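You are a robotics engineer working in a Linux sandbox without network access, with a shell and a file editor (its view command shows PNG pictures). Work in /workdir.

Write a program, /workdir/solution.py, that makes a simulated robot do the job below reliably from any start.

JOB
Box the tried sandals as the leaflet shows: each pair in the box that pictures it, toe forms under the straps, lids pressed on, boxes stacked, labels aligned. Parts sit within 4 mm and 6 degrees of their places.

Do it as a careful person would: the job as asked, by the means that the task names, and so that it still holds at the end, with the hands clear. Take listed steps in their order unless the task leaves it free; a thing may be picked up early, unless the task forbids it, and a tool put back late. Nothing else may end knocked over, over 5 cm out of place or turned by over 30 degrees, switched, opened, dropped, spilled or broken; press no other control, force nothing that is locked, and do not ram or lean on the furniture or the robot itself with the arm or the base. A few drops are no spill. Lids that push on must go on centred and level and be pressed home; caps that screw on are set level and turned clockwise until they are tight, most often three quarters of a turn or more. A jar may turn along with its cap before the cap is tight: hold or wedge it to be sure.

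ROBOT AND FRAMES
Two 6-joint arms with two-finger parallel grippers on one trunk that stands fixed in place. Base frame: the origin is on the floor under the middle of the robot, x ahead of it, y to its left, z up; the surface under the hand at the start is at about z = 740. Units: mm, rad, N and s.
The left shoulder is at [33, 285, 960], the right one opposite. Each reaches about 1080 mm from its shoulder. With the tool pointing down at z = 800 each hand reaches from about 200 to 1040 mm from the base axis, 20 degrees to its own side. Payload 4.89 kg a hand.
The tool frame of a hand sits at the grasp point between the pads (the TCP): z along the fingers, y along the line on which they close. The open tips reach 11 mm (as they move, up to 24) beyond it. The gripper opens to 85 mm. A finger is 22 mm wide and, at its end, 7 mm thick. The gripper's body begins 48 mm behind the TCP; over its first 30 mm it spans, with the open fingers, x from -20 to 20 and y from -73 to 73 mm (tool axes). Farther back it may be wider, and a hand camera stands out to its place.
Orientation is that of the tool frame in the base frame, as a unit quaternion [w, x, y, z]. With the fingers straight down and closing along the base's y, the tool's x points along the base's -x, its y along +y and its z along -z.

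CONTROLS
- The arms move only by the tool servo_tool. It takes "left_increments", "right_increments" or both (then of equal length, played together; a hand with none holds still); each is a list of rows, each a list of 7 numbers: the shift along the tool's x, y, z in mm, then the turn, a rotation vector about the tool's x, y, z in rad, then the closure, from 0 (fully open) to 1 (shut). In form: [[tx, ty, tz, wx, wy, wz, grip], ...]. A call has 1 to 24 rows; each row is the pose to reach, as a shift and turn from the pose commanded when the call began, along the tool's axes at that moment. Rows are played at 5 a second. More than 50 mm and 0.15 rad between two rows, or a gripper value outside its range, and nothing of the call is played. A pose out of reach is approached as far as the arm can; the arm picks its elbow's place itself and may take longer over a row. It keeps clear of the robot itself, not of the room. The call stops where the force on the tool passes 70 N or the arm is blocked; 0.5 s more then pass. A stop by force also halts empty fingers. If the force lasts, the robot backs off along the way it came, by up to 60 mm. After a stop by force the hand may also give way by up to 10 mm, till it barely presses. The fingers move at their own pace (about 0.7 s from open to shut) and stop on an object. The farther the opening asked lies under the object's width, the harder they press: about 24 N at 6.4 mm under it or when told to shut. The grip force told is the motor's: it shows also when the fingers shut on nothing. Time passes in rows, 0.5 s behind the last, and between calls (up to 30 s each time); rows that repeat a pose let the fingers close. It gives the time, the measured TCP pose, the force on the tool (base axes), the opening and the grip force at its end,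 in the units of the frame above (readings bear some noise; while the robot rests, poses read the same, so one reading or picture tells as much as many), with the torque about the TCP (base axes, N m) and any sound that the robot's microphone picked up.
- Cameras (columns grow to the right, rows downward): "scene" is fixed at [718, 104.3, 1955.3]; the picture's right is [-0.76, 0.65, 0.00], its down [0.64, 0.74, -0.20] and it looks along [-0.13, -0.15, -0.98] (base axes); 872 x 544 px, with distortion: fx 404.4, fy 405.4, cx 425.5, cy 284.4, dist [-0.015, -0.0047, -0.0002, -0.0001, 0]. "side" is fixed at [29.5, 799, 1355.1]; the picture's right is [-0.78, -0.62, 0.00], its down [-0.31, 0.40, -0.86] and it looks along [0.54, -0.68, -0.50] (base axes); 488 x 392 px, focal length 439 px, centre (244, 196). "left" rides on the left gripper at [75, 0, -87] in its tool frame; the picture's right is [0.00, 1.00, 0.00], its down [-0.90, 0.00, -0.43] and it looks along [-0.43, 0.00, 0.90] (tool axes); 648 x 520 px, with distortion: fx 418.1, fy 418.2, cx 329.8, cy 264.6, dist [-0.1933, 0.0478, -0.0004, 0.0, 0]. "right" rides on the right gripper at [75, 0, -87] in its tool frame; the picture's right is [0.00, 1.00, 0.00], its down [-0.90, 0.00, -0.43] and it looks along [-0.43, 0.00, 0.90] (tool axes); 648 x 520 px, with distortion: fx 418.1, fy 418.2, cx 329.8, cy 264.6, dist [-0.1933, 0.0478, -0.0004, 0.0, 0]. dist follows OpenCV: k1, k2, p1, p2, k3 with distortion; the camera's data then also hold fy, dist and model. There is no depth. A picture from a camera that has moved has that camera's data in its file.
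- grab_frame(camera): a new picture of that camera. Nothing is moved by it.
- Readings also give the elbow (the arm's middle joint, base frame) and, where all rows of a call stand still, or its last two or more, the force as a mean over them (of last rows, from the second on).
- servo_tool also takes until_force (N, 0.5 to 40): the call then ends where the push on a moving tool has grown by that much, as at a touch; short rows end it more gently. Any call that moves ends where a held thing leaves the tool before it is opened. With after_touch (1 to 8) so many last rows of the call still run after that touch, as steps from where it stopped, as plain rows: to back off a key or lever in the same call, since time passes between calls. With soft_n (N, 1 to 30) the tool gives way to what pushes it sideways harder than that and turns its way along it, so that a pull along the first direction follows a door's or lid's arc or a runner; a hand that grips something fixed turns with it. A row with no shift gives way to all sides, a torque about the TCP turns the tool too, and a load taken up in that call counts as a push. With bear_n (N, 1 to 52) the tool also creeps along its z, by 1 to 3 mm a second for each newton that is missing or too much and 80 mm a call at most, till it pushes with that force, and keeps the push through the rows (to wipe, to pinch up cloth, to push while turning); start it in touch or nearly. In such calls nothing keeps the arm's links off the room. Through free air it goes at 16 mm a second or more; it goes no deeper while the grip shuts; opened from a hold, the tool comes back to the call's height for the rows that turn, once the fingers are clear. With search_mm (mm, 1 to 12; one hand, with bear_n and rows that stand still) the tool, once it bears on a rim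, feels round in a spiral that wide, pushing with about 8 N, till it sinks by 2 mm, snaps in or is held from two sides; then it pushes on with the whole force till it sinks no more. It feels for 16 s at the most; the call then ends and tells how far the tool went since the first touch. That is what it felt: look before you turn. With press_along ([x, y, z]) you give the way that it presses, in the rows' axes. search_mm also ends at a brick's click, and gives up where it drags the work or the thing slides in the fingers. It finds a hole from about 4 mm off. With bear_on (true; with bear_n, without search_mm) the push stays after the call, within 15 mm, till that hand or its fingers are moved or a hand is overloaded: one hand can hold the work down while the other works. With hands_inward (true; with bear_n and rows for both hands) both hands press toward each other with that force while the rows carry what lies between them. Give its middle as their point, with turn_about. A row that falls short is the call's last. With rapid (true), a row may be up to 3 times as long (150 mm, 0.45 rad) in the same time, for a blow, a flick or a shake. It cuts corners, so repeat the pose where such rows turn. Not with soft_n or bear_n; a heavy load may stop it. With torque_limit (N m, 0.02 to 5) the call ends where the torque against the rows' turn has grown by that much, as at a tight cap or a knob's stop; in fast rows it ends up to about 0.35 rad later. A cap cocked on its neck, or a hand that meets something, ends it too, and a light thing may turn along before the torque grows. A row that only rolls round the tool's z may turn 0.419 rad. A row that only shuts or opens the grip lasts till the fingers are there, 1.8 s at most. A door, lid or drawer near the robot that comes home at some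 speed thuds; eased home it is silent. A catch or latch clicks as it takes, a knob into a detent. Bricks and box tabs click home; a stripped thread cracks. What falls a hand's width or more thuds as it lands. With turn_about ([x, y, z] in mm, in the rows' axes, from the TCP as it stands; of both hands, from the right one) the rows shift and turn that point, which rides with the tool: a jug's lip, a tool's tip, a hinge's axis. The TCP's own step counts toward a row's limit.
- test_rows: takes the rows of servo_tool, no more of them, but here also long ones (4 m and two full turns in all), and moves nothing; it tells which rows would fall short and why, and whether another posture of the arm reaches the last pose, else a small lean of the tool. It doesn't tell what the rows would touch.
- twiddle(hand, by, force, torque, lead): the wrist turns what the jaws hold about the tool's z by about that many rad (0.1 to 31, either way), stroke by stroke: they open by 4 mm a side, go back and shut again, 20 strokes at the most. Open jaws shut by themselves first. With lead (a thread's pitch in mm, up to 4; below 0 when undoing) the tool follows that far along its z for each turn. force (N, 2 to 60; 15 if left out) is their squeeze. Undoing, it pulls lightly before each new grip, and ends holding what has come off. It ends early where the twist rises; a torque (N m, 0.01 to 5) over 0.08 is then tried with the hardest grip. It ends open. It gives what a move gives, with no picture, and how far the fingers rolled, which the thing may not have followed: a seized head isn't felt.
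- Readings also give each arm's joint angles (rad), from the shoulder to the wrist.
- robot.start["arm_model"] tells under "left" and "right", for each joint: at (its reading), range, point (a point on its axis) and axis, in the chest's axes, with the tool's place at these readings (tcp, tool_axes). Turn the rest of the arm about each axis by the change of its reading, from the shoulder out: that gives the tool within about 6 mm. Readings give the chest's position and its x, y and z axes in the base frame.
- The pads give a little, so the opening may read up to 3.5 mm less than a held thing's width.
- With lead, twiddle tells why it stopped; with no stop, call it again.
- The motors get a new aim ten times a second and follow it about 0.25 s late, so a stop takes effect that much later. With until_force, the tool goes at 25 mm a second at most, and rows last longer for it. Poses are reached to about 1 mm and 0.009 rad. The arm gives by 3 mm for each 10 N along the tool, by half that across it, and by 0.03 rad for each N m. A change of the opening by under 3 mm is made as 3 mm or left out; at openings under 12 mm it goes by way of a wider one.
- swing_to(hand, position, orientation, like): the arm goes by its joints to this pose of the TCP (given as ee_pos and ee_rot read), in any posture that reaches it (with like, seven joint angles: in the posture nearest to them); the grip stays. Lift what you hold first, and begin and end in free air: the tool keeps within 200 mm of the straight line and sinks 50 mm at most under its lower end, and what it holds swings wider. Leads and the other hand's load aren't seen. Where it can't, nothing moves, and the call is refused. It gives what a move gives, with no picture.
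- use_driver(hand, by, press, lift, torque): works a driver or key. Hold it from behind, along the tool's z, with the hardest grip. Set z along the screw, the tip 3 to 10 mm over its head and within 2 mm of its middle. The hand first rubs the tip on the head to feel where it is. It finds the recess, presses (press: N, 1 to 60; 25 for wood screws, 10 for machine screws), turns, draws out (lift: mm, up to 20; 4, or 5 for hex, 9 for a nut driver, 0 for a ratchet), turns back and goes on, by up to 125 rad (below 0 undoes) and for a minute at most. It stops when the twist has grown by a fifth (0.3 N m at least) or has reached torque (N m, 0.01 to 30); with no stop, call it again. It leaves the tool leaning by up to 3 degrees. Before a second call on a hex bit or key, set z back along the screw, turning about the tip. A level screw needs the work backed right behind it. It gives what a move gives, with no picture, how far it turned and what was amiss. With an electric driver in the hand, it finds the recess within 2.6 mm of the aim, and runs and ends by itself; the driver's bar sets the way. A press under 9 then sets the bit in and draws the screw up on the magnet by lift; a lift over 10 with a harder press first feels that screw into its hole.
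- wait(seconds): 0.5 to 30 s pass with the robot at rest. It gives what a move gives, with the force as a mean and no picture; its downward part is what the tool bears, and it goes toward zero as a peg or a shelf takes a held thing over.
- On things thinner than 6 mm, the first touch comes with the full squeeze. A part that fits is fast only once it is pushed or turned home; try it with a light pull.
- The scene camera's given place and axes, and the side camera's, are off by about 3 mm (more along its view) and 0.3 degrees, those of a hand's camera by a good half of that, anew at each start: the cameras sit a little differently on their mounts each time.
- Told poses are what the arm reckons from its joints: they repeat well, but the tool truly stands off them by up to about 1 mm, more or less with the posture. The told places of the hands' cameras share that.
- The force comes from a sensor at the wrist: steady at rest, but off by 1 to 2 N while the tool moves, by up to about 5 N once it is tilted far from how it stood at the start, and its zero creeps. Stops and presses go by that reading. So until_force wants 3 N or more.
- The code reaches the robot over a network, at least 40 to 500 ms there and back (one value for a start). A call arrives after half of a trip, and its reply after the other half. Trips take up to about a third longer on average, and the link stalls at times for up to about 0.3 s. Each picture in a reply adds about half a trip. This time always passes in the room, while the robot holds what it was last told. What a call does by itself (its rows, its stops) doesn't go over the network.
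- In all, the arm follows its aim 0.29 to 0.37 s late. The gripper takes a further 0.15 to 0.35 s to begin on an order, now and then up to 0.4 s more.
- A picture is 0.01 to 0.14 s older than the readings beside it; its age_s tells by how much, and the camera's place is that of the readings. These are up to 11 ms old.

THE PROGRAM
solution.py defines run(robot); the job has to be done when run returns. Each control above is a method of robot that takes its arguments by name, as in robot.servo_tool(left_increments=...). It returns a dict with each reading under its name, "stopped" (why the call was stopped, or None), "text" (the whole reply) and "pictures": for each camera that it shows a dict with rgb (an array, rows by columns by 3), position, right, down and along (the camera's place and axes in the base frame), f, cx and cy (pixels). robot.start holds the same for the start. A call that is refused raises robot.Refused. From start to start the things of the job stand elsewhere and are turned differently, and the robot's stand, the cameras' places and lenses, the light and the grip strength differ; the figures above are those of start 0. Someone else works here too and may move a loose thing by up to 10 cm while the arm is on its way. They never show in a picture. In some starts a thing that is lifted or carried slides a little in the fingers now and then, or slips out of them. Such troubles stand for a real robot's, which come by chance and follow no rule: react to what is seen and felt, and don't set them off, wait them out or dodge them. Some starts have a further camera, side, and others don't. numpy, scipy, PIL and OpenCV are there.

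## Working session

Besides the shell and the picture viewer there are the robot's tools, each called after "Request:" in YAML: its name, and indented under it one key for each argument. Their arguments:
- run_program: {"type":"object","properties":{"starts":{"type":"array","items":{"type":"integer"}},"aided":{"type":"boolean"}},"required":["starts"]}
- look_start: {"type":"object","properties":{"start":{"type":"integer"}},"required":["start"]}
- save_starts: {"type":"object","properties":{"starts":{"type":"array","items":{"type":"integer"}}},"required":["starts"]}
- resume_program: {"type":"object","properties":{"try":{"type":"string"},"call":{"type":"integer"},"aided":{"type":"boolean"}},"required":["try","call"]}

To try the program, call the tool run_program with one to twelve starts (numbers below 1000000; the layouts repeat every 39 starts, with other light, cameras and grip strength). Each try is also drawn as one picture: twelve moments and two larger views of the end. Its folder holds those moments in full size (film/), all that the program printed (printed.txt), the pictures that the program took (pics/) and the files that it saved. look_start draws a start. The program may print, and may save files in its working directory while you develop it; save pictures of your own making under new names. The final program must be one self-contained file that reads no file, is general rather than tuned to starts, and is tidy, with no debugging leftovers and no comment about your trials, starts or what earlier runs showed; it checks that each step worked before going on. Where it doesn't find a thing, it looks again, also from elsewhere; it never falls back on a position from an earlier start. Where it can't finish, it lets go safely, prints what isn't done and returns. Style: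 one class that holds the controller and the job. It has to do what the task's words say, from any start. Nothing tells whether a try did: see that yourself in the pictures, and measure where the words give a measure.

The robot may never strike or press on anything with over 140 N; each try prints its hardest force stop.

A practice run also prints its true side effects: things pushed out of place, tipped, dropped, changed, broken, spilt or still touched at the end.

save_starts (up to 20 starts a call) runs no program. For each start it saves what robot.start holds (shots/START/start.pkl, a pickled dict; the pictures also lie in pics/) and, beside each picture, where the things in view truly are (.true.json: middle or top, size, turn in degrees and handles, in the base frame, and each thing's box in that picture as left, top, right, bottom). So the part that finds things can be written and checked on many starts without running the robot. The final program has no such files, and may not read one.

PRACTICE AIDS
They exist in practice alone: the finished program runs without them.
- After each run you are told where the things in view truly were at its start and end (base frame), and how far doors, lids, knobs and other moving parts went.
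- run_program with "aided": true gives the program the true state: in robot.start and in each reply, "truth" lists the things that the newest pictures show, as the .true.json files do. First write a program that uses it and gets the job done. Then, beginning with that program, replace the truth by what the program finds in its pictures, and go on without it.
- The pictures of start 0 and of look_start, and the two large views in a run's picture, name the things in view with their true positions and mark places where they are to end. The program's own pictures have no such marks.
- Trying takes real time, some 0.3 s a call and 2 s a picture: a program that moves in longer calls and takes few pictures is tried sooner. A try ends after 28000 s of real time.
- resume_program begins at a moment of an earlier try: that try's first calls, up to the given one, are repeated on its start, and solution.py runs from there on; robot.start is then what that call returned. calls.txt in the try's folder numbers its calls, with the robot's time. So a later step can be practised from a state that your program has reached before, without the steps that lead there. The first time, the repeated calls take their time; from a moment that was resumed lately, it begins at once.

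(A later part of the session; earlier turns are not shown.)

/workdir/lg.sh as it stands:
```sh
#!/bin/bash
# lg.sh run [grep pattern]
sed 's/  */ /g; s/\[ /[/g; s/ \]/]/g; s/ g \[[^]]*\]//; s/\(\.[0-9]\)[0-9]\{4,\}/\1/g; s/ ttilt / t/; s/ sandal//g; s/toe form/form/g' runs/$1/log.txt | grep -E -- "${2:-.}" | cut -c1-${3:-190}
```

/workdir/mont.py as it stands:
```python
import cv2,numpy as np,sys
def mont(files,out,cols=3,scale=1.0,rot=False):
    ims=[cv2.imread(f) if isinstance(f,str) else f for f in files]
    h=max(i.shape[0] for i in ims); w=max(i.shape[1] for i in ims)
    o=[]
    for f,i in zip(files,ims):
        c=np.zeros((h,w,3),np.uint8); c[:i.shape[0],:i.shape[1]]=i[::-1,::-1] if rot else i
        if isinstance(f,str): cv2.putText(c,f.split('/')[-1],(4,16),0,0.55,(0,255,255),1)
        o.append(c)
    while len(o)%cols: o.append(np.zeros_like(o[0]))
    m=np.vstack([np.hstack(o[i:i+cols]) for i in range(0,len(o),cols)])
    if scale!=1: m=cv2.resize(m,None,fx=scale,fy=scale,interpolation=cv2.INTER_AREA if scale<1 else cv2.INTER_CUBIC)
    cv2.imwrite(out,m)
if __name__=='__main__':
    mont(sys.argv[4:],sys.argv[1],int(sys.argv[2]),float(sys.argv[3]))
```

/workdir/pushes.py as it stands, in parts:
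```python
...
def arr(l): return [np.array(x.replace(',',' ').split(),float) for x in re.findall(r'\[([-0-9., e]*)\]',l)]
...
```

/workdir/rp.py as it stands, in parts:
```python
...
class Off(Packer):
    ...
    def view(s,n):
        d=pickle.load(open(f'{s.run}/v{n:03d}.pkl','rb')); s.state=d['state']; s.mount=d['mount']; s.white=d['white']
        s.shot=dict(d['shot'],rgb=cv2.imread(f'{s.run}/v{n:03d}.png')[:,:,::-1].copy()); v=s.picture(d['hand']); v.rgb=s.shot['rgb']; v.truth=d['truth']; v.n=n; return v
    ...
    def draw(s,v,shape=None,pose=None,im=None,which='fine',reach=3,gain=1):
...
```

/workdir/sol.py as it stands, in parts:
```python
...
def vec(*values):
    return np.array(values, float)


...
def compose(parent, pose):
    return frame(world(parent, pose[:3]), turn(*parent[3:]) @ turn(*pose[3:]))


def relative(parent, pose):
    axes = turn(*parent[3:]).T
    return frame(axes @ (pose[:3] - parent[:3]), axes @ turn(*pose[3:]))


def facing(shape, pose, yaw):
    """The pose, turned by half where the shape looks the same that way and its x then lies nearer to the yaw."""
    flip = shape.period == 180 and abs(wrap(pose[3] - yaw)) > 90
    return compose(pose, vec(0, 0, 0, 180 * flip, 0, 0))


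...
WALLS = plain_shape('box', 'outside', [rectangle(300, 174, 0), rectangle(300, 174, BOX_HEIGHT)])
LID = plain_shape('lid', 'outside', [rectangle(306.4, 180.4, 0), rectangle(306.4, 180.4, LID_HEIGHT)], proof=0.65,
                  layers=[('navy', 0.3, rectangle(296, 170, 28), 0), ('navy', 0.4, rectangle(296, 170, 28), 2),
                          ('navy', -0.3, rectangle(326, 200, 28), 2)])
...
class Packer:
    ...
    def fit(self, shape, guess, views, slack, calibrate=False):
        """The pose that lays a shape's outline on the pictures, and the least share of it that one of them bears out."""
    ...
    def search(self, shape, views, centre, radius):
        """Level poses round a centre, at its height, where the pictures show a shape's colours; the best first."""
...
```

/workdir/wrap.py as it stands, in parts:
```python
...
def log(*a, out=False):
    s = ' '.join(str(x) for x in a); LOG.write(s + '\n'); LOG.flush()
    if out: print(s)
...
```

```bash
cd /workdir; for r in runs/03[4-9]_* runs/04*; do r=${r#runs/}; [ -f runs/$r/log.txt ] && grep -q "fit lid \[[0-9]*, " runs/$r/log.txt && { echo "== $r"; ./lg.sh $r . 190 | grep -A2 -E "fit lid \[[0-9]+, " | grep -v '^--' | sed 's/ (.l., \[[^]]*\],//; s/ (.r., \[[^]]*\],//; s/ ERR.*//; s/fit //' | awk '{printf "%s%s",$0,(NR%3?" ":"\n")}' | sed 's/  */ /g' | head -8 | cut -c1-220; }; done; head -c 1500 runs/042_start27/calls.txt; ls runs/042_start27 | grep -v '^v'
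```

```text
== 034_start33
 lid [75, 76] -> [439.9 104.3 856.5 -179. 0.4 -1.4] q 0.25 box [75, 76] -> [440. 101.7 749.2 0.5 0. -0.] q 0.26 bear [440.2 100.7 856.5 179.9 0.6 0.] [-12.2, 1.5, -1.3]) [11.5, -1.0, 0.0])
 lid [77, 78] -> [440.3 100.9 856.2 -179.2 0.4 -1.1] q 0.29 box [77, 78] -> [440. 101.6 749.4 0.5 0. -0.] q 0.25 bear [439.9 101.3 856.2 179.6 0.6 0.] [-11.8, 1.8, -1.3]) [10.9, -1.4, -0.4])
 lid [79, 80] -> [439.7 101.6 856.1 -179.5 0.4 -1.1] q 0.30 box [79, 80] -> [439.9 101.8 749.3 0.5 0. -0.] q 0.25 bear [440.1 101.4 818.2 179.6 0.6 0.] [-12.5, 1.1, 1.8]) [11.7, -2.1, 0.7])
== 034_start7
 lid [70, 71] -> [540.7 102.3 856.3 -179.8 0.3 -0.7] q 0.34 box [70, 71] -> [539.7 103.3 749.1 0.3 0. -0.] q 0.28 bear [538.2 102.8 856. 179.9 0.5 0.] [-12.1, 0.7, 0.4]) [12.5, -0.2, -0.6])
 lid [72, 73] -> [539.4 102.9 856.2 -179.8 0.2 -0.8] q 0.33 box [72, 73] -> [539.6 103.3 749.1 0.3 0. -0.] q 0.27 bear [538.6 103.3 856.1 -179.5 0.5 0.] [-11.3, 0.7, 0.5]) [11.9, -0.1, -0.7])
 lid [74, 75] -> [540. 103.7 856.3 -179.4 0.4 -0.9] q 0.30 box [74, 75] -> [539.4 103.4 749.2 0.3 0. -0.] q 0.27 bear [538.2 102.8 856. 179.9 0.5 0.] [-12.0, 0.3, 0.4]) [12.6, 0.5, -1.2])
 lid [76, 77] -> [539.2 103.1 856. -179.9 0.3 -0.6] q 0.32 box [76, 77] -> [539.4 103.2 749.2 0.2 0. -0.] q 0.33 TEXT time: 566.9 left joints allow a turn about the tool's z of: [3.491, -2.443] right joints allow a turn 
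 lid [144, 145] -> [542.5 100.7 955. -179.6 0.6 0.2] q 0.42 box [144, 145] -> [541.8 102.1 846.9 0.3 -0. -0.] q 0.22 bear [541. 103.2 954.8 179.7 0.7 0.] [-12.3, -0.5, 0.9]) [12.5, 0.7, -0.4])
 lid [146, 147] -> [541.9 102. 955.4 -179.3 0.8 0.8] q 0.39 box [146, 147] -> [541.8 102.1 847. 0.3 -0. -0.] q 0.23 bear [540.8 103.3 955.1 179.3 0.8 0.] [-11.9, -0.7, 1.2]) [12.5, 0.4, -0.9])
 lid [148, 149] -> [541.9 102. 955.7 -179.6 0.9 1.] q 0.37 box [148, 149] -> [541.8 102.2 847. 0.5 0. -0.] q 0.23 bear [541. 103.5 914.6 179.2 0.8 0.] [-11.2, -0.3, 0.7]) [12.0, 1.0, -0.7])
== 036_start25
 lid [64, 65] -> [388.4 1.6 858.8 -179.5 -0.7 -0.6] q 0.36 box [64, 65] -> [388.1 0.9 749.2 0.5 0. -0.] q 0.18 TEXT time: 499.7 left joints allow a turn about the tool's z of: [4.014, -2.094] right joints allow a turn ab
== 036_start4
 lid [64, 65] -> [540.2 204.9 856.8 -179.6 0. -0.7] q 0.41 box [64, 65] -> [540.9 202.7 748.9 -0.1 0. 0.] q 0.46 bear [540.8 201.5 857.5 179.5 0.2 0.2] [-12.1, 0.2, -0.2]) [11.0, 0.2, -0.5])
 lid [66, 67] -> [541.1 203.1 857.2 179.9 0.1 -0.6] q 0.45 box [66, 67] -> [540.9 202.6 748.9 -0.1 0. 0.] q 0.47 TEXT time: 493.2 left joints allow a turn about the tool's z of: [3.316, -2.618] right joints allow a turn 
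== 037_start1
 lid [64, 65] -> [390.2 2.6 856.5 -179.6 -0.4 -0.7] q 0.38 box [64, 65] -> [390.5 2.8 749.6 0.1 0. 0.] q 0.36 bear [390. 3.9 856.8 179.9 0.3 -0.2] [-12.1, 0.1, 0.3]) [13.3, -1.1, 0.4])
 lid [66, 67] -> [390.2 3.1 856.3 -179.8 -0.3 -0.5] q 0.35 box [66, 67] -> [390.3 2.9 749.5 0.1 0. 0.] q 0.34 TEXT time: 549.0 left joints allow a turn about the tool's z of: [3.84, -2.094] right joints allow a turn abou
 lid [121, 122] -> [390.4 1.1 954.7 -179.8 0.1 -0.4] q 0.43 box [121, 122] -> [389.7 3.3 847. -0.4 0. -0.] q 0.21 bear [389.2 4.8 954.8 179.9 -0.1 0.1] [-11.6, -0.5, 0.0]) [11.8, -0.6, 0.2])
 lid [123, 124] -> [389.6 3.4 955.6 179.6 -0.2 -0.3] q 0.35 box [123, 124] -> [389.7 3.3 847. -0.6 -0. -0.] q 0.21 TEXT time: 1145.8 left joints allow a turn about the tool's z of: [3.84, -2.094] right joints allow a tur
== 037_start17
 lid [64, 65] -> [539.3 200.9 858.2 -179.8 -0.4 -0.4] q 0.38 box [64, 65] -> [539. 200.9 749.4 0.3 0. -0.] q 0.20 TEXT time: 500.3 left joints allow a turn about the tool's z of: [3.316, -2.618] right joints allow a turn
== 037_start22
 lid [64, 65] -> [389.4 203.7 857.2 -179.7 -0.6 -1.1] q 0.36 box [64, 65] -> [390.2 202. 749.5 -0.2 0. 0.] q 0.27 bear [390.1 202. 856.8 179.5 -0.4 -0.1] [-11.8, 0.0, -0.1]) [12.0, -0.7, -0.2])
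 lid [66, 67] -> [389.9 202. 857.2 179.7 -0.8 -1.] q 0.36 box [66, 67] -> [390. 201.9 749.6 -0.2 0. 0.] q 0.27 bear [390.5 201.7 818. 179.5 -0. 0.5] [-11.0, -0.1, 3.2]) [13.1, -0.3, 3.4])
 lid [137, 138] -> [391.2 202.8 955.3 179.6 -0.5 0.2] q 0.41 box [137, 138] -> [392.1 203.3 847. 0.1 0. 0.] q 0.16 bear [392.7 203.6 955. -179.8 -0.1 0.4] [-12.7, 0.6, -0.1]) [12.1, -1.6, -0.4])
 lid [139, 140] -> [393.1 202.5 955.6 -179.6 -0.2 0.1] q 0.37 box [139, 140] -> [391.7 203. 846.9 -0.1 -0. 0.] q 0.20 bear [391. 204.1 954.8 179.9 -0.3 0.4] [-12.3, 0.9, 0.0]) [12.2, -0.6, -0.3])
 lid [141, 142] -> [391.1 203.3 954.9 179.7 -0.6 0.2] q 0.33 box [141, 142] -> [391.7 203.1 847. -0.2 -0. -0.] q 0.20 bear [392.1 203.9 955. 179.9 -0.2 0.4] [-12.8, 0.5, 0.2]) [12.0, -0.7, -0.1])
 lid [143, 144] -> [392.7 203.3 955.6 -179.9 -0.1 0.] q 0.32 box [143, 144] -> [392.4 203.3 847. 0.2 -0. 0.] q 0.20 TEXT time: 1213.9 left joints allow a turn about the tool's z of: [3.491, -2.443] right joints allow a t
== 037_start25
 lid [64, 65] -> [388.1 1.8 858.8 -179.8 -0.7 -0.5] q 0.39 box [64, 65] -> [387.9 1. 749.2 0.4 0. -0.] q 0.18 bear [389.2 3.2 857.2 -179.8 0.1 -0.] [-12.1, 0.5, -0.6]) [13.1, -1.2, -0.3])
 lid [66, 67] -> [387.8 0.9 858.6 -179.6 -0.6 -0.5] q 0.39 box [66, 67] -> [387.8 0.9 749.2 0.4 0. -0.] q 0.19 TEXT time: 504.8 left joints allow a turn about the tool's z of: [4.014, -2.094] right joints allow a turn ab
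 lid [127, 128] -> [388.6 1.2 956.3 179.9 0.5 -1.] q 0.41 box [127, 128] -> [390.5 1.6 847. 0.3 -0. 0.] q 0.20 bear [390.1 1.2 954.9 -179. -0.2 -0.3] [-11.6, -1.0, -0.2]) [11.6, -0.8, -0.7])
 lid [129, 130] -> [390.1 0.8 955.8 179.7 0. -0.4] q 0.26 box [129, 130] -> [390.5 1.3 847. 0.1 0. 0.] q 0.23 bear [390.7 1.8 955. -178.4 -0.1 0.] [-13.1, -0.2, -0.1]) [14.4, -1.0, -0.5])
 lid [131, 132] -> [390.7 1.7 956. -179.2 0.3 -0.8] q 0.32 box [131, 132] -> [390.3 1.3 846.9 0.2 -0. 0.] q 0.24 bear [390.5 0.7 954.5 -179. 0. -0.2] [-11.9, -0.4, 0.0]) [12.8, -0.4, -0.7])
 lid [133, 134] -> [390.7 1.4 955.9 -179.4 0.5 -1.1] q 0.42 box [133, 134] -> [390.5 1.7 846.7 0.7 -0. 0.] q 0.32 bear [390.2 0.7 915. -179. 0.2 -0.4] [-10.0, -0.1, 1.2]) [12.6, -1.5, 2.7])
== 037_start38
 lid [64, 65] -> [589.3 150.2 857.1 -179.8 -0.5 -1.3] q 0.36 box [64, 65] -> [589.7 151.3 749.3 -0.3 0. 0.] q 0.23 bear [590.1 152.8 856.7 179.5 0. 0.3] [-12.2, -0.1, -0.4]) [11.4, 0.4, -0.4])
 lid [66, 67] -> [589.6 151.2 856.7 179.7 -0.6 -1.2] q 0.35 box [66, 67] -> [590. 150.9 749.3 -0.2 0. 0.] q 0.25 TEXT time: 515.0 left joints allow a turn about the tool's z of: [3.316, -2.618] right joints allow a turn 
== 037_start4
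 lid [69, 70] -> [538.8 203.2 855.6 -179.4 -0.2 -0.4] q 0.38 box [69, 70] -> [540.4 202.8 748.9 -0.1 0. 0.] q 0.47 bear [540. 201.3 857. 179.6 -0.1 0.] [-13.8, 0.8, -0.1]) [12.5, 0.0, -0.6])
 lid [71, 72] -> [540.3 202.4 855.6 -180. -0.2 -0.4] q 0.36 box [71, 72] -> [540.4 202.8 749. -0.1 0. 0.] q 0.47 TEXT time: 515.2 left joints allow a turn about the tool's z of: [3.316, -2.618] right joints allow a turn 
 lid [140, 141] -> [539.7 201.9 953.3 -179.3 0.1 0.2] q 0.49 box [140, 141] -> [540.5 202.6 847. -0.4 0. -0.] q 0.41 bear [539.7 203.3 954.6 178.9 -0.3 -0.1] [-12.2, -0.1, 0.6]) [11.7, 0.0, -1.1])
 lid [142, 143] -> [540.3 201.8 953.3 179.3 0.3 -0.2] q 0.49 box [142, 143] -> [540.4 202.9 847. -0.4 0. -0.] q 0.41 bear [540.3 204.1 954.3 178.9 -0.2 -0.1] [-12.3, 0.2, 0.5]) [12.2, -0.5, -1.4])
 lid [144, 145] -> [541.3 202.6 953.2 179.3 0.4 -0.4] q 0.52 box [144, 145] -> [540.7 202.9 847. -0.4 0. -0.] q 0.40 bear [539.3 205.4 954.1 179.2 -0.1 -0.] [-12.7, 0.2, 0.6]) [12.0, -0.3, -1.7])
 lid [146, 147] -> [540. 203.9 953.2 179.7 0.4 -0.4] q 0.45 box [146, 147] -> [540.6 202.7 847. -0.4 0. -0.] q 0.42 bear [540.1 203.7 954.1 179.3 -0.2 -0.] [-12.0, 0.3, 0.8]) [11.4, -0.2, -1.6])
 lid [148, 149] -> [540.9 202.1 952.8 179.6 0.3 -0.4] q 0.49 box [148, 149] -> [540.6 202.9 846.9 -0.4 0. -0.] q 0.41 bear [540. 204.6 954.6 179.3 -0.2 -0.] [-11.6, 0.4, -0.3]) [11.3, -0.5, -1.9])
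== 042_start11
 lid [65, 66] -> [389.3 51.8 857.6 -179.4 -1.1 -0.4] q 0.40 box [65, 66] -> [389.7 52.1 749.3 0.2 0. 0.] q 0.18 bear [390.5 53.2 857.1 -179.9 -0.3 0.1] [-19.5, -0.2, -1.3]) [19.2, -0.2, -0.4])
 lid [67, 68] -> [389.7 52.4 857.9 -179.7 -1.2 -0.3] q 0.38 box [67, 68] -> [389.8 52. 749.3 0.1 0. 0.] q 0.28 bear [390.4 53. 857.3 179.8 -0.5 0.] [-17.6, -0.2, -1.4]) [17.7, 0.5, -0.8])
 lid [69, 70] -> [389.5 52.3 858. 180. -1.5 -0.4] q 0.38 box [69, 70] -> [389.9 52.2 749.3 0.1 0. 0.] q 0.28 TEXT time: 560.9 left joints allow a turn about the tool's z of: [3.84, -2.094] right joints allow a turn about
 lid [131, 132] -> [392.3 51.6 955.6 -179.9 0.1 -0.2] q 0.42 box [131, 132] -> [393.5 53.1 846.8 0.5 0. -0.] q 0.24 bear [393. 53.3 954.8 -179.5 -0.1 0.] [-18.9, -0.6, -1.3]) [18.6, 0.0, -1.1])
 lid [133, 134] -> [393.6 52.7 955.3 -179.6 0.2 -0.4] q 0.44 box [133, 134] -> [393.1 53.2 846.9 0.2 -0. -0.] q 0.20 bear [392. 54.1 954.7 -179.6 -0.2 0.] [-17.4, -0.9, -1.6]) [16.7, -0.3, -1.0])
 lid [135, 136] -> [392.3 53.1 955. -179.9 -0.2 -0.2] q 0.39 box [135, 136] -> [393.3 53.1 846.9 0.4 -0. -0.] q 0.19 bear [393.2 54.2 954.6 -179.6 -0.2 0.] [-19.8, -0.2, -1.6]) [19.6, -0.3, -0.8])
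 lid [137, 138] -> [393.4 53. 954.5 -179.9 -0.2 -0.4] q 0.46 box [137, 138] -> [392.8 52.9 846.9 0.1 -0. -0.] q 0.21 bear [393.5 54.5 917. -179. 0.1 -0.6] [-16.8, -0.2, 2.7]) [17.6, 0.2, 3.4])
== 042_start17
 lid [70, 71] -> [538.5 201.1 857.4 -179.7 -0.5 -0.6] q 0.39 box [70, 71] -> [538.9 201. 749.5 0.2 0. -0.] q 0.23 TEXT time: 565.2 left joints allow a turn about the tool's z of: [3.316, -2.618] right joints allow a turn
 lid [137, 138] -> [538.3 200. 954.3 -179.4 0.3 -0.5] q 0.37 box [137, 138] -> [539.6 200.2 847. 0.4 -0. 0.] q 0.23 bear [539.7 201.1 955.2 -179.6 -0.2 -0.] [-19.0, -0.2, 0.5]) [18.8, 0.8, 0.0])
 lid [139, 140] -> [539.9 201.1 954.3 -179.5 0.3 -0.6] q 0.38 box [139, 140] -> [540.1 200.4 847. 0.7 -0. 0.] q 0.22 bear [539.8 200.2 954.9 -179.5 -0.2 -0.] [-18.1, -0.8, 0.1]) [17.7, 0.9, -0.2])
 lid [141, 142] -> [539.6 199.8 953.9 -179.6 0.2 -0.7] q 0.31 box [141, 142] -> [539.6 200. 847. 0.4 -0. 0.] q 0.22 TEXT time: 1230.0 left joints allow a turn about the tool's z of: [3.316, -2.618] right joints allow a t
== 042_start27
 lid [64, 65] -> [540.5 150.5 857.3 179.9 -0.7 -0.4] q 0.28 box [64, 65] -> [539.4 150.7 749.2 0.4 0. -0.] q 0.19 bear [539.9 153. 855.9 -179.5 -0.2 0.1] [-17.5, -1.9, 0.0]) [17.1, 0.3, -0.6])
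 lid [66, 67] -> [539.3 151.1 856.6 -179.6 -0.9 -0.4] q 0.33 box [66, 67] -> [539.5 150.9 749.1 0.3 0. -0.] q 0.20 TEXT time: 570.1 left joints allow a turn about the tool's z of: [3.491, -2.443] right joints allow a tur
 lid [122, 123] -> [541.5 149.2 956.3 -179.6 0.6 -0.4] q 0.47 box [122, 123] -> [542. 150.7 846.9 0.7 -0. -0.] q 0.21 bear [541.2 151.4 955.1 -178.9 -0.3 -0.1] [-18.9, -2.0, 0.6]) [19.0, -1.1, -1.1])
 lid [124, 125] -> [542.3 150.3 956.8 -179. 0.5 -0.3] q 0.46 box [124, 125] -> [539.6 150.7 847.1 -0.7 -0. -0.] q 0.19 bear [538.5 151.5 955.3 179.7 -0.2 0.1] [-16.5, -1.7, 0.6]) [18.0, -1.3, -1.6])
 lid [126, 127] -> [539.6 150. 956.6 179.2 0.5 -0.1] q 0.41 box [126, 127] -> [541.5 150.7 847.1 0.3 -0. -0.] q 0.23 bear [540.2 152.7 955.5 -179.5 -0.1 -0.1] [-18.2, -2.4, 0.2]) [18.3, -0.9, -1.6])
 lid [128, 129] -> [541.5 151.5 956. 179.9 0.7 -0.8] q 0.44 box [128, 129] -> [542.4 150.8 847. 0.8 -0. -0.] q 0.20 bear [541.1 152. 956. -178.7 -0.3 -0.] [-18.4, -2.2, 0.8]) [19.4, -0.5, 0.2])
 lid [130, 131] -> [542.4 150.9 956.5 -179. 0.4 -0.7] q 0.42 box [130, 131] -> [539.5 150.7 847. -0.7 -0. -0.] q 0.19 bear [538.3 151.7 955.6 179.7 -0.1 0.] [-17.6, -1.9, 0.7]) [18.2, -1.3, -1.0])
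 lid [140, 141] -> [542.8 148.3 955.4 -179.1 0.8 -0.8] q 0.46 box [140, 141] -> [540. 149.5 847.1 -0.5 -0. -0.] q 0.20 bear [539.3 151.1 954.9 179.9 -0.1 -0.2] [-17.6, -1.5, 0.6]) [17.8, -0.9, -1.1])
== 042_start32
 lid [73, 74] -> [390.3 201.4 857.4 -179.5 -0.6 -0.9] q 0.36 box [73, 74] -> [390.6 201.7 749.4 0. 0. 0.] q 0.30 bear [390.8 203.2 856.4 179.7 0. 0.1] [-18.5, 0.3, 0.3]) [18.1, 0.5, 0.2])
 lid [75, 76] -> [390.6 202.1 856.5 -180. -0.5 -0.9] q 0.35 box [75, 76] -> [390.7 201.8 749.2 -0.1 0. 0.] q 0.34 TEXT time: 620.5 left joints allow a turn about the tool's z of: [3.491, -2.443] right joints allow a turn
 lid [136, 137] -> [390.9 200.6 954.4 179.2 0.1 -0.3] q 0.52 box [136, 137] -> [391.5 200.7 846.9 -0.3 0. -0.] q 0.23 bear [390.7 200.9 955. -179.5 0. 0.] [-18.1, -2.0, 1.0]) [16.6, 2.0, -0.6])
 lid [138, 139] -> [391.1 200.4 954.7 179.7 0.1 -0.4] q 0.52 box [138, 139] -> [391.3 200.7 846.9 -0.4 0. -0.] q 0.23 bear [391. 201.6 916.4 -179.3 0.3 0.1] [-17.7, -2.7, 2.0]) [18.0, 0.9, 1.9])
== 042_start33
 lid [70, 71] -> [439.1 103.9 856.6 -179.8 -0.4 -1.1] q 0.34 box [70, 71] -> [439.5 102.7 749.2 0.1 0. 0.] q 0.01 EXC in fit_lid c225 v71: the lid and the box are not seen where they should be
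 lid [77, 78] -> [439.4 103.5 856.3 -179.7 0.1 -1.1] q 0.38 box [77, 78] -> [439.3 103.4 749.1 -0. 0. 0.] q 0.03 EXC in fit_lid c267 v78: the lid and the box are not seen where they should be
 lid [84, 85] -> [439.5 104.5 857. -179.9 -0.3 -1.4] q 0.40 box [84, 85] -> [439.6 102.7 749.2 0.2 0. -0.] q 0.12 EXC in fit_lid c309 v85: the lid and the box are not seen where they should be
 lid [91, 92] -> [439.5 103.8 856. -179.8 0. -0.9] q 0.31 box [91, 92] -> [439.3 103.2 749.3 0. 0. 0.] q 0.00 EXC in fit_lid c351 v92: the lid and the box are not seen where they should be
 lid [98, 99] -> [438.6 102.7 856.3 -179.8 -0.4 -0.9] q 0.35 box [98, 99] -> [439.4 103.1 749.2 0.1 0. 0.] q 0.01 EXC in fit_lid c393 v99: the lid and the box are not seen where they should be
 lid [105, 106] -> [439.3 105. 856.6 -179.5 -0.4 -1.2] q 0.35 box [105, 106] -> [439.2 102.7 749.2 0.3 0. -0.] q 0.04 EXC in fit_lid c435 v106: the lid and the box are not seen where they should be
 lid [112, 113] -> [439. 103.8 856.9 -179.8 -0.4 -1.1] q 0.38 box [112, 113] -> [439.4 103.2 749.1 0. 0. 0.] q 0.04 EXC in fit_lid c477 v113: the lid and the box are not seen where they should be
 lid [119, 120] -> [439. 104.4 857. -179.5 -0.2 -0.5] q 0.37 box [119, 120] -> [439.3 102.8 749.2 0.1 0. 0.] q 0.01 EXC in fit_lid c519 v120: the lid and the box are not seen where they should be
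== 042_start38
 lid [64, 65] -> [589. 151.6 858. -179.9 -0.7 -0.7] q 0.35 box [64, 65] -> [589.6 151. 749.2 -0.1 0. 0.] q 0.20 bear [590.4 152.6 857.4 179.9 0.2 -0.2] [-17.9, -0.1, -0.1]) [17.0, 0.8, 0.0])
 lid [66, 67] -> [590.1 151. 857.3 179.9 -0.5 -1.1] q 0.39 box [66, 67] -> [590.1 151.4 749.3 -0.2 0. 0.] q 0.26 TEXT time: 546.1 left joints allow a turn about the tool's z of: [3.316, -2.618] right joints allow a turn 
 lid [133, 134] -> [589.4 149.6 955.1 179.5 -0.1 -0.4] q 0.38 box [133, 134] -> [588.4 149.8 847. -1.1 0. -0.] q 0.22 bear [588.4 150.1 955. 179.5 0.1 0.] [-17.7, -0.6, 0.1]) [16.7, 0.9, 0.2])
 lid [135, 136] -> [588.6 149.7 955.5 179. 0.1 0.1] q 0.39 box [135, 136] -> [590.4 149.8 847. -0.1 -0. -0.] q 0.23 bear [589.6 150.1 954.8 -179.6 -0.4 -0.1] [-18.1, -0.3, 0.1]) [17.1, 0.9, -0.2])
 lid [137, 138] -> [589.7 149.7 955. 180. -0.3 -0.3] q 0.34 box [137, 138] -> [588.6 149.6 847. -0.9 0. -0.] q 0.21 bear [588.7 150.1 955.5 179.4 -0.4 -0.2] [-17.2, -1.0, -0.2]) [15.2, 1.5, 0.5])
 lid [139, 140] -> [588.8 149.4 955.5 178.9 -0.3 -0.3] q 0.38 box [139, 140] -> [590.3 149.7 847. 0. -0. -0.] q 0.23 bear [590.2 150.4 955.4 -179.6 -0.2 -0.2] [-18.8, -0.7, -0.4]) [17.6, 1.8, 0.8])
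 lid [141, 142] -> [590.4 149.9 955.2 179.9 -0.2 -0.4] q 0.32 box [141, 142] -> [589. 149.4 847. -0.7 0. -0.] q 0.21 bear [589. 150.1 955.8 180. -0.3 0.] [-18.2, -0.8, -0.4]) [16.7, 1.1, 0.0])
1 3.4 s servo_tool
2 3.7 s grab_frame
3 4.1 s grab_frame
4 7.5 s servo_tool
5 7.8 s grab_frame
6 8.2 s grab_frame
7 11.3 s servo_tool
8 11.5 s grab_frame
9 11.9 s grab_frame
10 18.5 s servo_tool
11 23.0 s servo_tool
12 23.2 s grab_frame
13 27.9 s servo_tool
14 32.4 s servo_tool
15 32.7 s grab_frame
16 37.5 s servo_tool
17 41.2 s servo_tool
18 41.5 s grab_frame
19 45.3 s servo_tool
20 49.4 s servo_tool
21 49.6 s grab_frame
22 53.9 s servo_tool
23 58.2 s servo_tool
24 58.5 s grab_frame
25 63.0 s servo_tool
26 63.2 s grab_frame
27 67.7 s servo_tool
28 68.1 s grab_frame
29 70.9 s servo_tool
30 71.2 s grab_frame
31 76.0 s servo_tool
32 81.3 s servo_tool
33 81.6 s grab_frame
34 86.3 s servo_tool
35 86.6 s grab_frame
36 91.1 s servo_tool
37 91.4 s grab_frame
38 94.1 s servo_tool
39 94.4 s grab_frame
40 104.2 s servo_tool
41 108.5 s servo_tool
42 108.8 s grab_frame
43 114.0 s servo_tool
44 118.3 s servo_tool
45 118.5 s grab_frame
46 123.1 s servo_tool
47 123.3 s grab_frame
48 127.9 s servo_tool
49 128.2 s grab_frame
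50 129.8 s servo_tool
51 132.7 s servo_tool
52 135.4 s servo_tool
53 135.7 s grab_frame
54 140.0 s servo_tool
55 143.7 s servo_tool
56 143.9 s grab_frame
57 145.6 s servo_tool
58 151.1 s servo_tool
59 151.4 s grab_frame
60 153.6 s servo_tool
61 155.3 s servo_tool
62 157.2 s servo_tool
63 159.1 s servo_tool
64 161.7 s servo_tool
65 161.9 s grab_frame
66 164.8 s servo_tool
67 165.0 s grab_frame
68 174.6 s servo_tool
69 179.2 s servo_tool
70 179.4 s grab_frame
71 182.6 s sercalls.txt
film
film.png
log.txt
pics
printed.txt
solution.py
```

```bash
cd /workdir; cat > hov.py <<'E'
from rp import *
import re,glob
from pushes import arr
def hovers(pats):
  for pat in pats:
   for run in sorted(glob.glob('runs/'+pat)):
    L=open(run+'/log.txt').read().splitlines()
    for i,l in enumerate(L):
        if re.search(r'fit lid \[\d+, ',l):
            a=arr(l); b=arr(L[i+1]); yield run,[int(n) for n in a[0]],a[1],b[1]
E
cat > tmp/x.py <<'E'
from hov import *
last=None
for run,ns,lid0,box0 in hovers(['042*','037*']):
    if run=='runs/042_start33' and ns[0]>95 or run=='runs/042_start27' and ns[0]>150: continue
    o=Off(run); s=f'{run[5:]:12}{ns[0]:4}'
    for n in ns:
        v=o.view(n); end=np.sign(relative(box0,vec(*v.origin,0,0,0))[0])
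        w,qw=o.fit(WALLS,box0,[v],(3,3,0.5,.3,.1,.1)); l,ql=o.fit(LID,lid0,[v],(.7,5,3,2,1,2))
        l=facing(LID,l,box0[3])
        we=relative(box0,compose(w,vec(end*150,0,96,0,0,0)))-(end*150,0,96,0,0,0); le=relative(box0,compose(l,vec(end*150,0,0,0,0,0)))-(end*150,0,96,0,0,0)
        s+=f' | w {we[0]:5.1f} {we[1]:5.1f} q{qw:.2f} l {le[0]:5.1f} {le[1]:5.1f} {le[2]:5.1f} {le[3]:4.1f} {le[5]:4.1f} q{ql:.2f}'
    print(s)
E
python - < tmp/x.py
```

```text
042_start11   65 | w   1.1   0.2 q0.55 l   0.2  -0.4  14.4  0.1 -0.1 q0.44 | w  -0.6  -0.6 q0.89 l   0.0  -0.1  10.5  0.8  0.1 q0.40
042_start11   67 | w   1.0   0.4 q0.55 l   0.6   0.9  15.0 -0.2 -0.1 q0.46 | w  -0.5  -0.8 q0.89 l   0.4  -0.3  10.6  0.4  0.1 q0.38
042_start11   69 | w   1.0   0.6 q0.54 l   0.6   1.8  15.6 -0.6 -0.1 q0.46 | w  -0.4  -0.6 q0.84 l   0.3  -1.6  10.1  0.0  0.2 q0.38
042_start11  131 | w   1.7   0.3 q0.41 l   0.6  -0.2  12.4 -0.4  0.1 q0.56 | w  -0.4  -0.5 q0.39 l  -0.4  -1.5  11.3  0.2  0.2 q0.57
042_start11  133 | w   1.8   0.5 q0.43 l   1.9  -0.1  11.9 -0.1 -0.1 q0.55 | w  -0.5  -0.5 q0.41 l   0.9   0.6  11.5  0.7  0.0 q0.57
042_start11  135 | w   1.6   0.4 q0.43 l   0.8   1.0  12.3 -0.3 -0.1 q0.56 | w  -0.5  -0.5 q0.40 l   0.2   0.9  10.9  0.4  0.2 q0.54
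042_start11  137 | w   1.6   0.3 q0.42 l   1.9   0.8  12.1 -0.2  0.0 q0.53 | w  -0.2  -0.4 q0.41 l   1.5   0.9  10.7  0.4  0.3 q0.56
042_start17   70 | w   1.1   0.3 q0.61 l  -0.0  -0.0  12.3 -0.2 -0.2 q0.41 | w  -1.0  -0.8 q0.78 l  -0.2  -1.1  12.2  0.7  0.2 q0.42
042_start17  137 | w   0.7  -0.5 q0.41 l  -0.7  -1.2  10.6  0.2  0.4 q0.55 | w  -1.1  -2.2 q0.44 l  -1.2  -0.1  11.7  0.9 -0.1 q0.55
042_start17  139 | w   1.1  -0.6 q0.41 l   0.8   0.7  10.6 -0.3  0.3 q0.53 | w  -0.9  -2.0 q0.41 l   0.2   0.2  11.2  0.6  0.1 q0.55
042_start17  141 | w   0.8  -0.7 q0.41 l   0.7  -1.0  10.5  0.1  0.4 q0.57 | w  -0.9  -2.2 q0.42 l   0.3  -0.5  11.3  0.7  0.1 q0.55
042_start27   64 | w   1.2   0.4 q0.51 l   0.6  -0.7  13.1 -0.3  0.0 q0.37 | w  -1.3  -1.3 q0.93 l   0.3  -2.0  11.1  0.4 -0.1 q0.29
042_start27   66 | w   1.0   0.4 q0.51 l  -0.6  -1.3  13.0  0.1 -0.0 q0.34 | w  -1.1  -1.4 q0.90 l  -0.8  -0.2   9.9  0.9 -0.3 q0.34
042_start27  122 | w   1.5   0.3 q0.41 l   0.6  -0.2  12.4 -0.4 -0.8 q0.52 | w  -1.1  -1.5 q0.42 l  -0.9  -3.2  12.6  0.0 -0.1 q0.65
042_start27  124 | w   1.6   0.4 q0.40 l   1.3  -0.4  12.9 -0.1 -0.6 q0.47 | w  -1.0  -1.5 q0.44 l  -0.3  -0.5  12.9  0.6 -0.2 q0.64
042_start27  126 | w   1.7   0.1 q0.41 l  -1.4   4.1  13.4 -1.8 -0.8 q0.44 | w  -1.0  -1.4 q0.43 l  -2.9  -5.3  13.0 -1.2 -0.3 q0.64
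042_start27  128 | w   1.6   0.4 q0.40 l   0.4   4.6  11.7 -1.7 -0.4 q0.55 | w  -0.9  -1.5 q0.41 l  -0.8  -1.7  13.0 -0.3  0.2 q0.59
042_start27  130 | w   1.5   0.3 q0.41 l   1.3   1.1  12.7 -0.7 -0.6 q0.57 | w  -1.1  -1.5 q0.42 l  -0.1   0.3  12.6  0.7  0.0 q0.60
042_start27  140 | w   1.4   0.2 q0.41 l   1.1  -0.1  11.5 -0.7 -0.7 q0.44 | w  -1.3  -1.7 q0.43 l  -0.3  -2.1  12.5  0.3  0.1 q0.61
042_start27  142 | w   1.7  -0.2 q0.43 l  -1.1   5.6  12.1 -2.0 -0.7 q0.46 | w  -1.0  -1.5 q0.42 l  -2.4  -3.7  12.6 -1.2  0.2 q0.64
042_start32   73 | w   1.0   0.2 q0.54 l   0.0  -0.8  13.7 -0.2 -0.1 q0.38 | w  -0.5  -1.1 q0.92 l  -0.1   0.6  11.0  0.7  0.7 q0.38
042_start32   75 | w   0.7   0.2 q0.53 l   0.3   0.8  12.6 -0.5  0.1 q0.36 | w  -0.2  -1.1 q0.92 l   0.2  -0.0  10.6  0.3  0.6 q0.36
042_start32  136 | w   1.2  -0.2 q0.40 l   0.3   1.3  11.9 -0.7 -0.4 q0.54 | w  -0.3  -1.4 q0.42 l   0.3  -1.5  11.6 -0.2  0.5 q0.50
042_start32  138 | w   0.9  -0.0 q0.42 l   0.5  -0.5  12.1  0.1 -0.3 q0.54 | w  -0.5  -1.5 q0.42 l   0.4  -0.4  12.0  0.4  0.3 q0.53
042_start33   70 | w   1.2  -0.5 q0.52 l  -0.7   1.2  12.4 -0.6 -0.0 q0.38 | w  -0.6  -0.5 q0.88 l  -0.8   2.1  10.6  1.0 -0.0 q0.37
042_start33   77 | w   0.9  -0.6 q0.50 l  -0.7   0.0  11.1 -0.3  0.2 q0.39 | w  -1.0   0.1 q0.86 l  -0.8   2.1  11.4  1.1  0.2 q0.42
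042_start33   84 | w   0.7  -0.4 q0.51 l  -0.4   2.5  12.5 -0.8  0.0 q0.44 | w  -0.8  -0.3 q0.87 l  -0.5   2.4  11.3  1.0  0.4 q0.39
042_start33   91 | w   0.9  -0.4 q0.50 l  -0.3   1.2  10.8 -0.6 -0.2 q0.30 | w  -0.9  -0.2 q0.85 l  -0.4   1.8  11.1  1.0 -0.1 q0.33
042_start38   64 | w   0.9  -0.2 q0.51 l  -0.5  -0.0  13.8 -0.3  0.0 q0.36 | w  -0.9  -1.8 q0.83 l  -0.7  -0.7  11.9  0.7  0.2 q0.35
042_start38   66 | w   0.8  -0.5 q0.53 l   0.2  -0.8  13.2 -0.5  0.3 q0.40 | w  -0.6  -1.6 q0.83 l   0.0  -0.9  11.1  0.7  0.4 q0.37
042_start38  133 | w   1.2  -0.4 q0.41 l   0.1   0.8  12.3 -0.6  0.1 q0.52 | w  -0.9  -1.5 q0.42 l  -0.5  -0.4  11.2  0.5  0.4 q0.53
042_start38  135 | w   1.0  -0.3 q0.42 l  -0.6   2.2  11.9 -1.1 -0.1 q0.56 | w  -0.9  -1.4 q0.40 l  -1.3  -2.6  12.3 -0.6 -0.1 q0.52
042_start38  137 | w   1.0  -0.4 q0.40 l   0.5  -0.7  12.7  0.1  0.2 q0.56 | w  -0.8  -1.5 q0.40 l  -0.0   0.9  10.8  0.9  0.1 q0.50
042_start38  139 | w   1.0  -0.5 q0.41 l  -0.4   2.0  13.2 -1.1  0.2 q0.50 | w  -0.9  -1.4 q0.40 l  -1.0  -2.6  11.3 -0.5  0.1 q0.40
042_start38  141 | w   1.1  -0.6 q0.40 l   1.0  -0.0  12.6 -0.2  0.3 q0.59 | w  -0.6  -1.6 q0.41 l   0.6   0.9  11.4  1.0  0.2 q0.50
037_start1    64 | w   1.3   0.1 q0.49 l  -0.5  -2.3  13.7  0.2  0.4 q0.42 | w   0.2   0.3 q0.75 l  -0.3   1.6   9.8  0.6  0.4 q0.38
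037_start1    66 | w   1.3   0.2 q0.52 l   0.2  -0.3  12.4 -0.1  0.1 q0.38 | w   0.1   0.1 q0.81 l   0.1   1.1  10.1  0.4  0.2 q0.34
037_start1   121 | w   1.4   0.5 q0.42 l   0.5  -0.8  11.2 -0.4 -0.0 q0.56 | w  -0.4   0.2 q0.41 l   0.1  -1.1  11.7  0.2  0.3 q0.54
037_start1   123 | w   1.8   0.4 q0.43 l   0.1   2.6  12.4 -1.1 -0.4 q0.51 | w  -0.3   0.0 q0.42 l  -0.6  -0.3  12.0 -0.3  0.1 q0.54
037_start17   64 | w   1.4   0.2 q0.57 l   0.2  -0.7  13.6 -0.3 -0.2 q0.41 | w  -0.9  -1.3 q0.82 l   0.0  -1.1  12.6  0.5 -0.0 q0.41
037_start22   64 | w   1.3  -0.7 q0.54 l  -0.3   0.4  13.4 -0.3  0.3 q0.34 | w  -0.3  -1.5 q0.82 l  -0.5   1.8  10.7  1.0  0.2 q0.37
037_start22   66 | w   1.1  -0.7 q0.56 l   0.2   0.2  13.9 -0.9  0.2 q0.41 | w  -0.5  -1.5 q0.81 l   0.0  -1.5  10.2  0.4  0.2 q0.39
037_start22  137 | w   0.3  -0.9 q0.43 l  -0.3  -0.4  13.2 -0.3  0.4 q0.58 | w  -1.9  -1.6 q0.38 l  -1.1  -0.4  10.3  0.8  0.1 q0.53
037_start22  139 | w   0.4  -1.2 q0.43 l   1.5  -3.0  12.8  0.6 -0.3 q0.57 | w  -1.7  -1.7 q0.42 l   0.6   0.1  11.1  0.8 -0.3 q0.54
037_start22  141 | w   0.4  -1.0 q0.44 l  -0.2  -0.1  13.1 -0.3  0.0 q0.59 | w  -1.5  -1.6 q0.41 l  -0.9   0.2   9.9  0.7 -0.2 q0.50
037_start22  143 | w   0.6  -0.9 q0.43 l   0.8  -0.4  13.2 -0.2 -0.0 q0.57 | w  -1.9  -1.6 q0.42 l  -0.4  -0.3  10.6  0.7 -0.7 q0.48
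037_start25   64 | w   1.0   0.2 q0.53 l  -0.1   0.1  14.0 -0.2 -0.2 q0.43 | w  -1.8  -1.9 q0.88 l  -0.4  -1.8  13.2  0.6  0.1 q0.36
037_start25   66 | w   1.0   0.2 q0.53 l  -0.2  -0.7  13.2 -0.1 -0.1 q0.41 | w  -1.8  -1.9 q0.79 l  -0.5  -2.6  13.4  0.7  0.3 q0.41
037_start25  127 | w   2.2   1.4 q0.42 l   0.0   2.6  12.4 -0.7  0.6 q0.50 | w  -0.5  -1.1 q0.42 l  -0.9  -0.6  13.5  0.5  0.0 q0.64
037_start25  129 | w   2.2   1.3 q0.41 l   1.9   1.9  13.0 -0.3  0.7 q0.51 | w  -0.0  -1.4 q0.42 l   1.5   0.0  12.5  0.6  0.7 q0.62
037_start25  131 | w   2.0   1.3 q0.39 l   2.4   0.2  12.8  0.6  0.5 q0.49 | w  -0.3  -1.3 q0.42 l   1.7   2.7  13.1  1.3  0.2 q0.59
037_start25  133 | w   2.0   1.2 q0.40 l   2.2   1.0  12.0 -0.2  0.6 q0.48 | w  -0.7  -0.8 q0.41 l   1.3   1.6  12.9  1.3 -0.0 q0.57
037_start38   64 | w   0.6  -0.2 q0.51 l  -0.4  -1.2  12.6 -0.4  0.4 q0.38 | w  -1.1  -1.3 q0.82 l  -0.6  -0.9  11.3  1.0  0.5 q0.39
037_start38   66 | w   0.8  -0.1 q0.51 l  -0.2   1.3  12.6 -1.0  0.1 q0.37 | w  -0.8  -1.3 q0.77 l  -0.4  -1.4  10.7  0.4  0.5 q0.38
037_start4    69 | w   1.8   0.3 q0.51 l  -0.1  -0.9  11.4  0.0 -0.3 q0.39 | w   1.7  -0.7 q0.85 l  -0.0   2.0   9.9  0.8  0.1 q0.43
037_start4    71 | w   1.9   0.2 q0.48 l   1.3  -0.2  11.6 -0.5 -0.1 q0.35 | w   1.7  -0.8 q0.85 l   1.4  -0.3   9.8  0.1  0.1 q0.45
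037_start4   140 | w   1.4   0.1 q0.41 l   0.6  -3.5  10.0  0.9 -0.5 q0.52 | w   1.5  -0.8 q0.42 l   1.3  -1.8  11.6 -0.1  0.8 q0.57
037_start4   142 | w   1.3   0.2 q0.41 l   0.9   0.5   9.9 -0.7 -0.2 q0.48 | w   1.3  -0.5 q0.42 l   1.5  -4.0  11.5 -1.2  0.8 q0.61
037_start4   144 | w   1.8   0.2 q0.42 l   1.8   1.1   9.7 -0.7 -0.5 q0.49 | w   1.3  -0.6 q0.42 l   2.1  -2.3  11.1 -0.9  0.7 q0.53
037_start4   146 | w   1.6   0.1 q0.42 l   0.6   2.1   9.5 -0.7 -0.3 q0.49 | w   1.4  -0.7 q0.43 l   1.3  -1.1  11.8 -0.6  0.9 q0.57
037_start4   148 | w   1.7   0.2 q0.41 l   1.6  -1.4   9.2  0.4 -0.5 q0.50 | w   1.4  -0.6 q0.42 l   1.8  -2.3  10.9 -0.6  0.6 q0.56
```

```bash
cd /workdir; cat > tmp/x.py <<'E'
from hov import *
ims=[]
for run,ns,lid0,box0 in hovers(['042_start27','042_start32']):
    if (run[-2:],ns[0]) not in (('27',128),('32',73)): continue
    o=Off(run)
    for n in ns:
        v=o.view(n); l,ql=o.fit(LID,lid0,[v],(.7,5,3,2,1,2)); ims.append(o.draw(v,LID,l,gain=1.6)[200:])
mont(ims,'tmp/m.png',2,1.3)
E
python - < tmp/x.py
```

```text
(no output)
```

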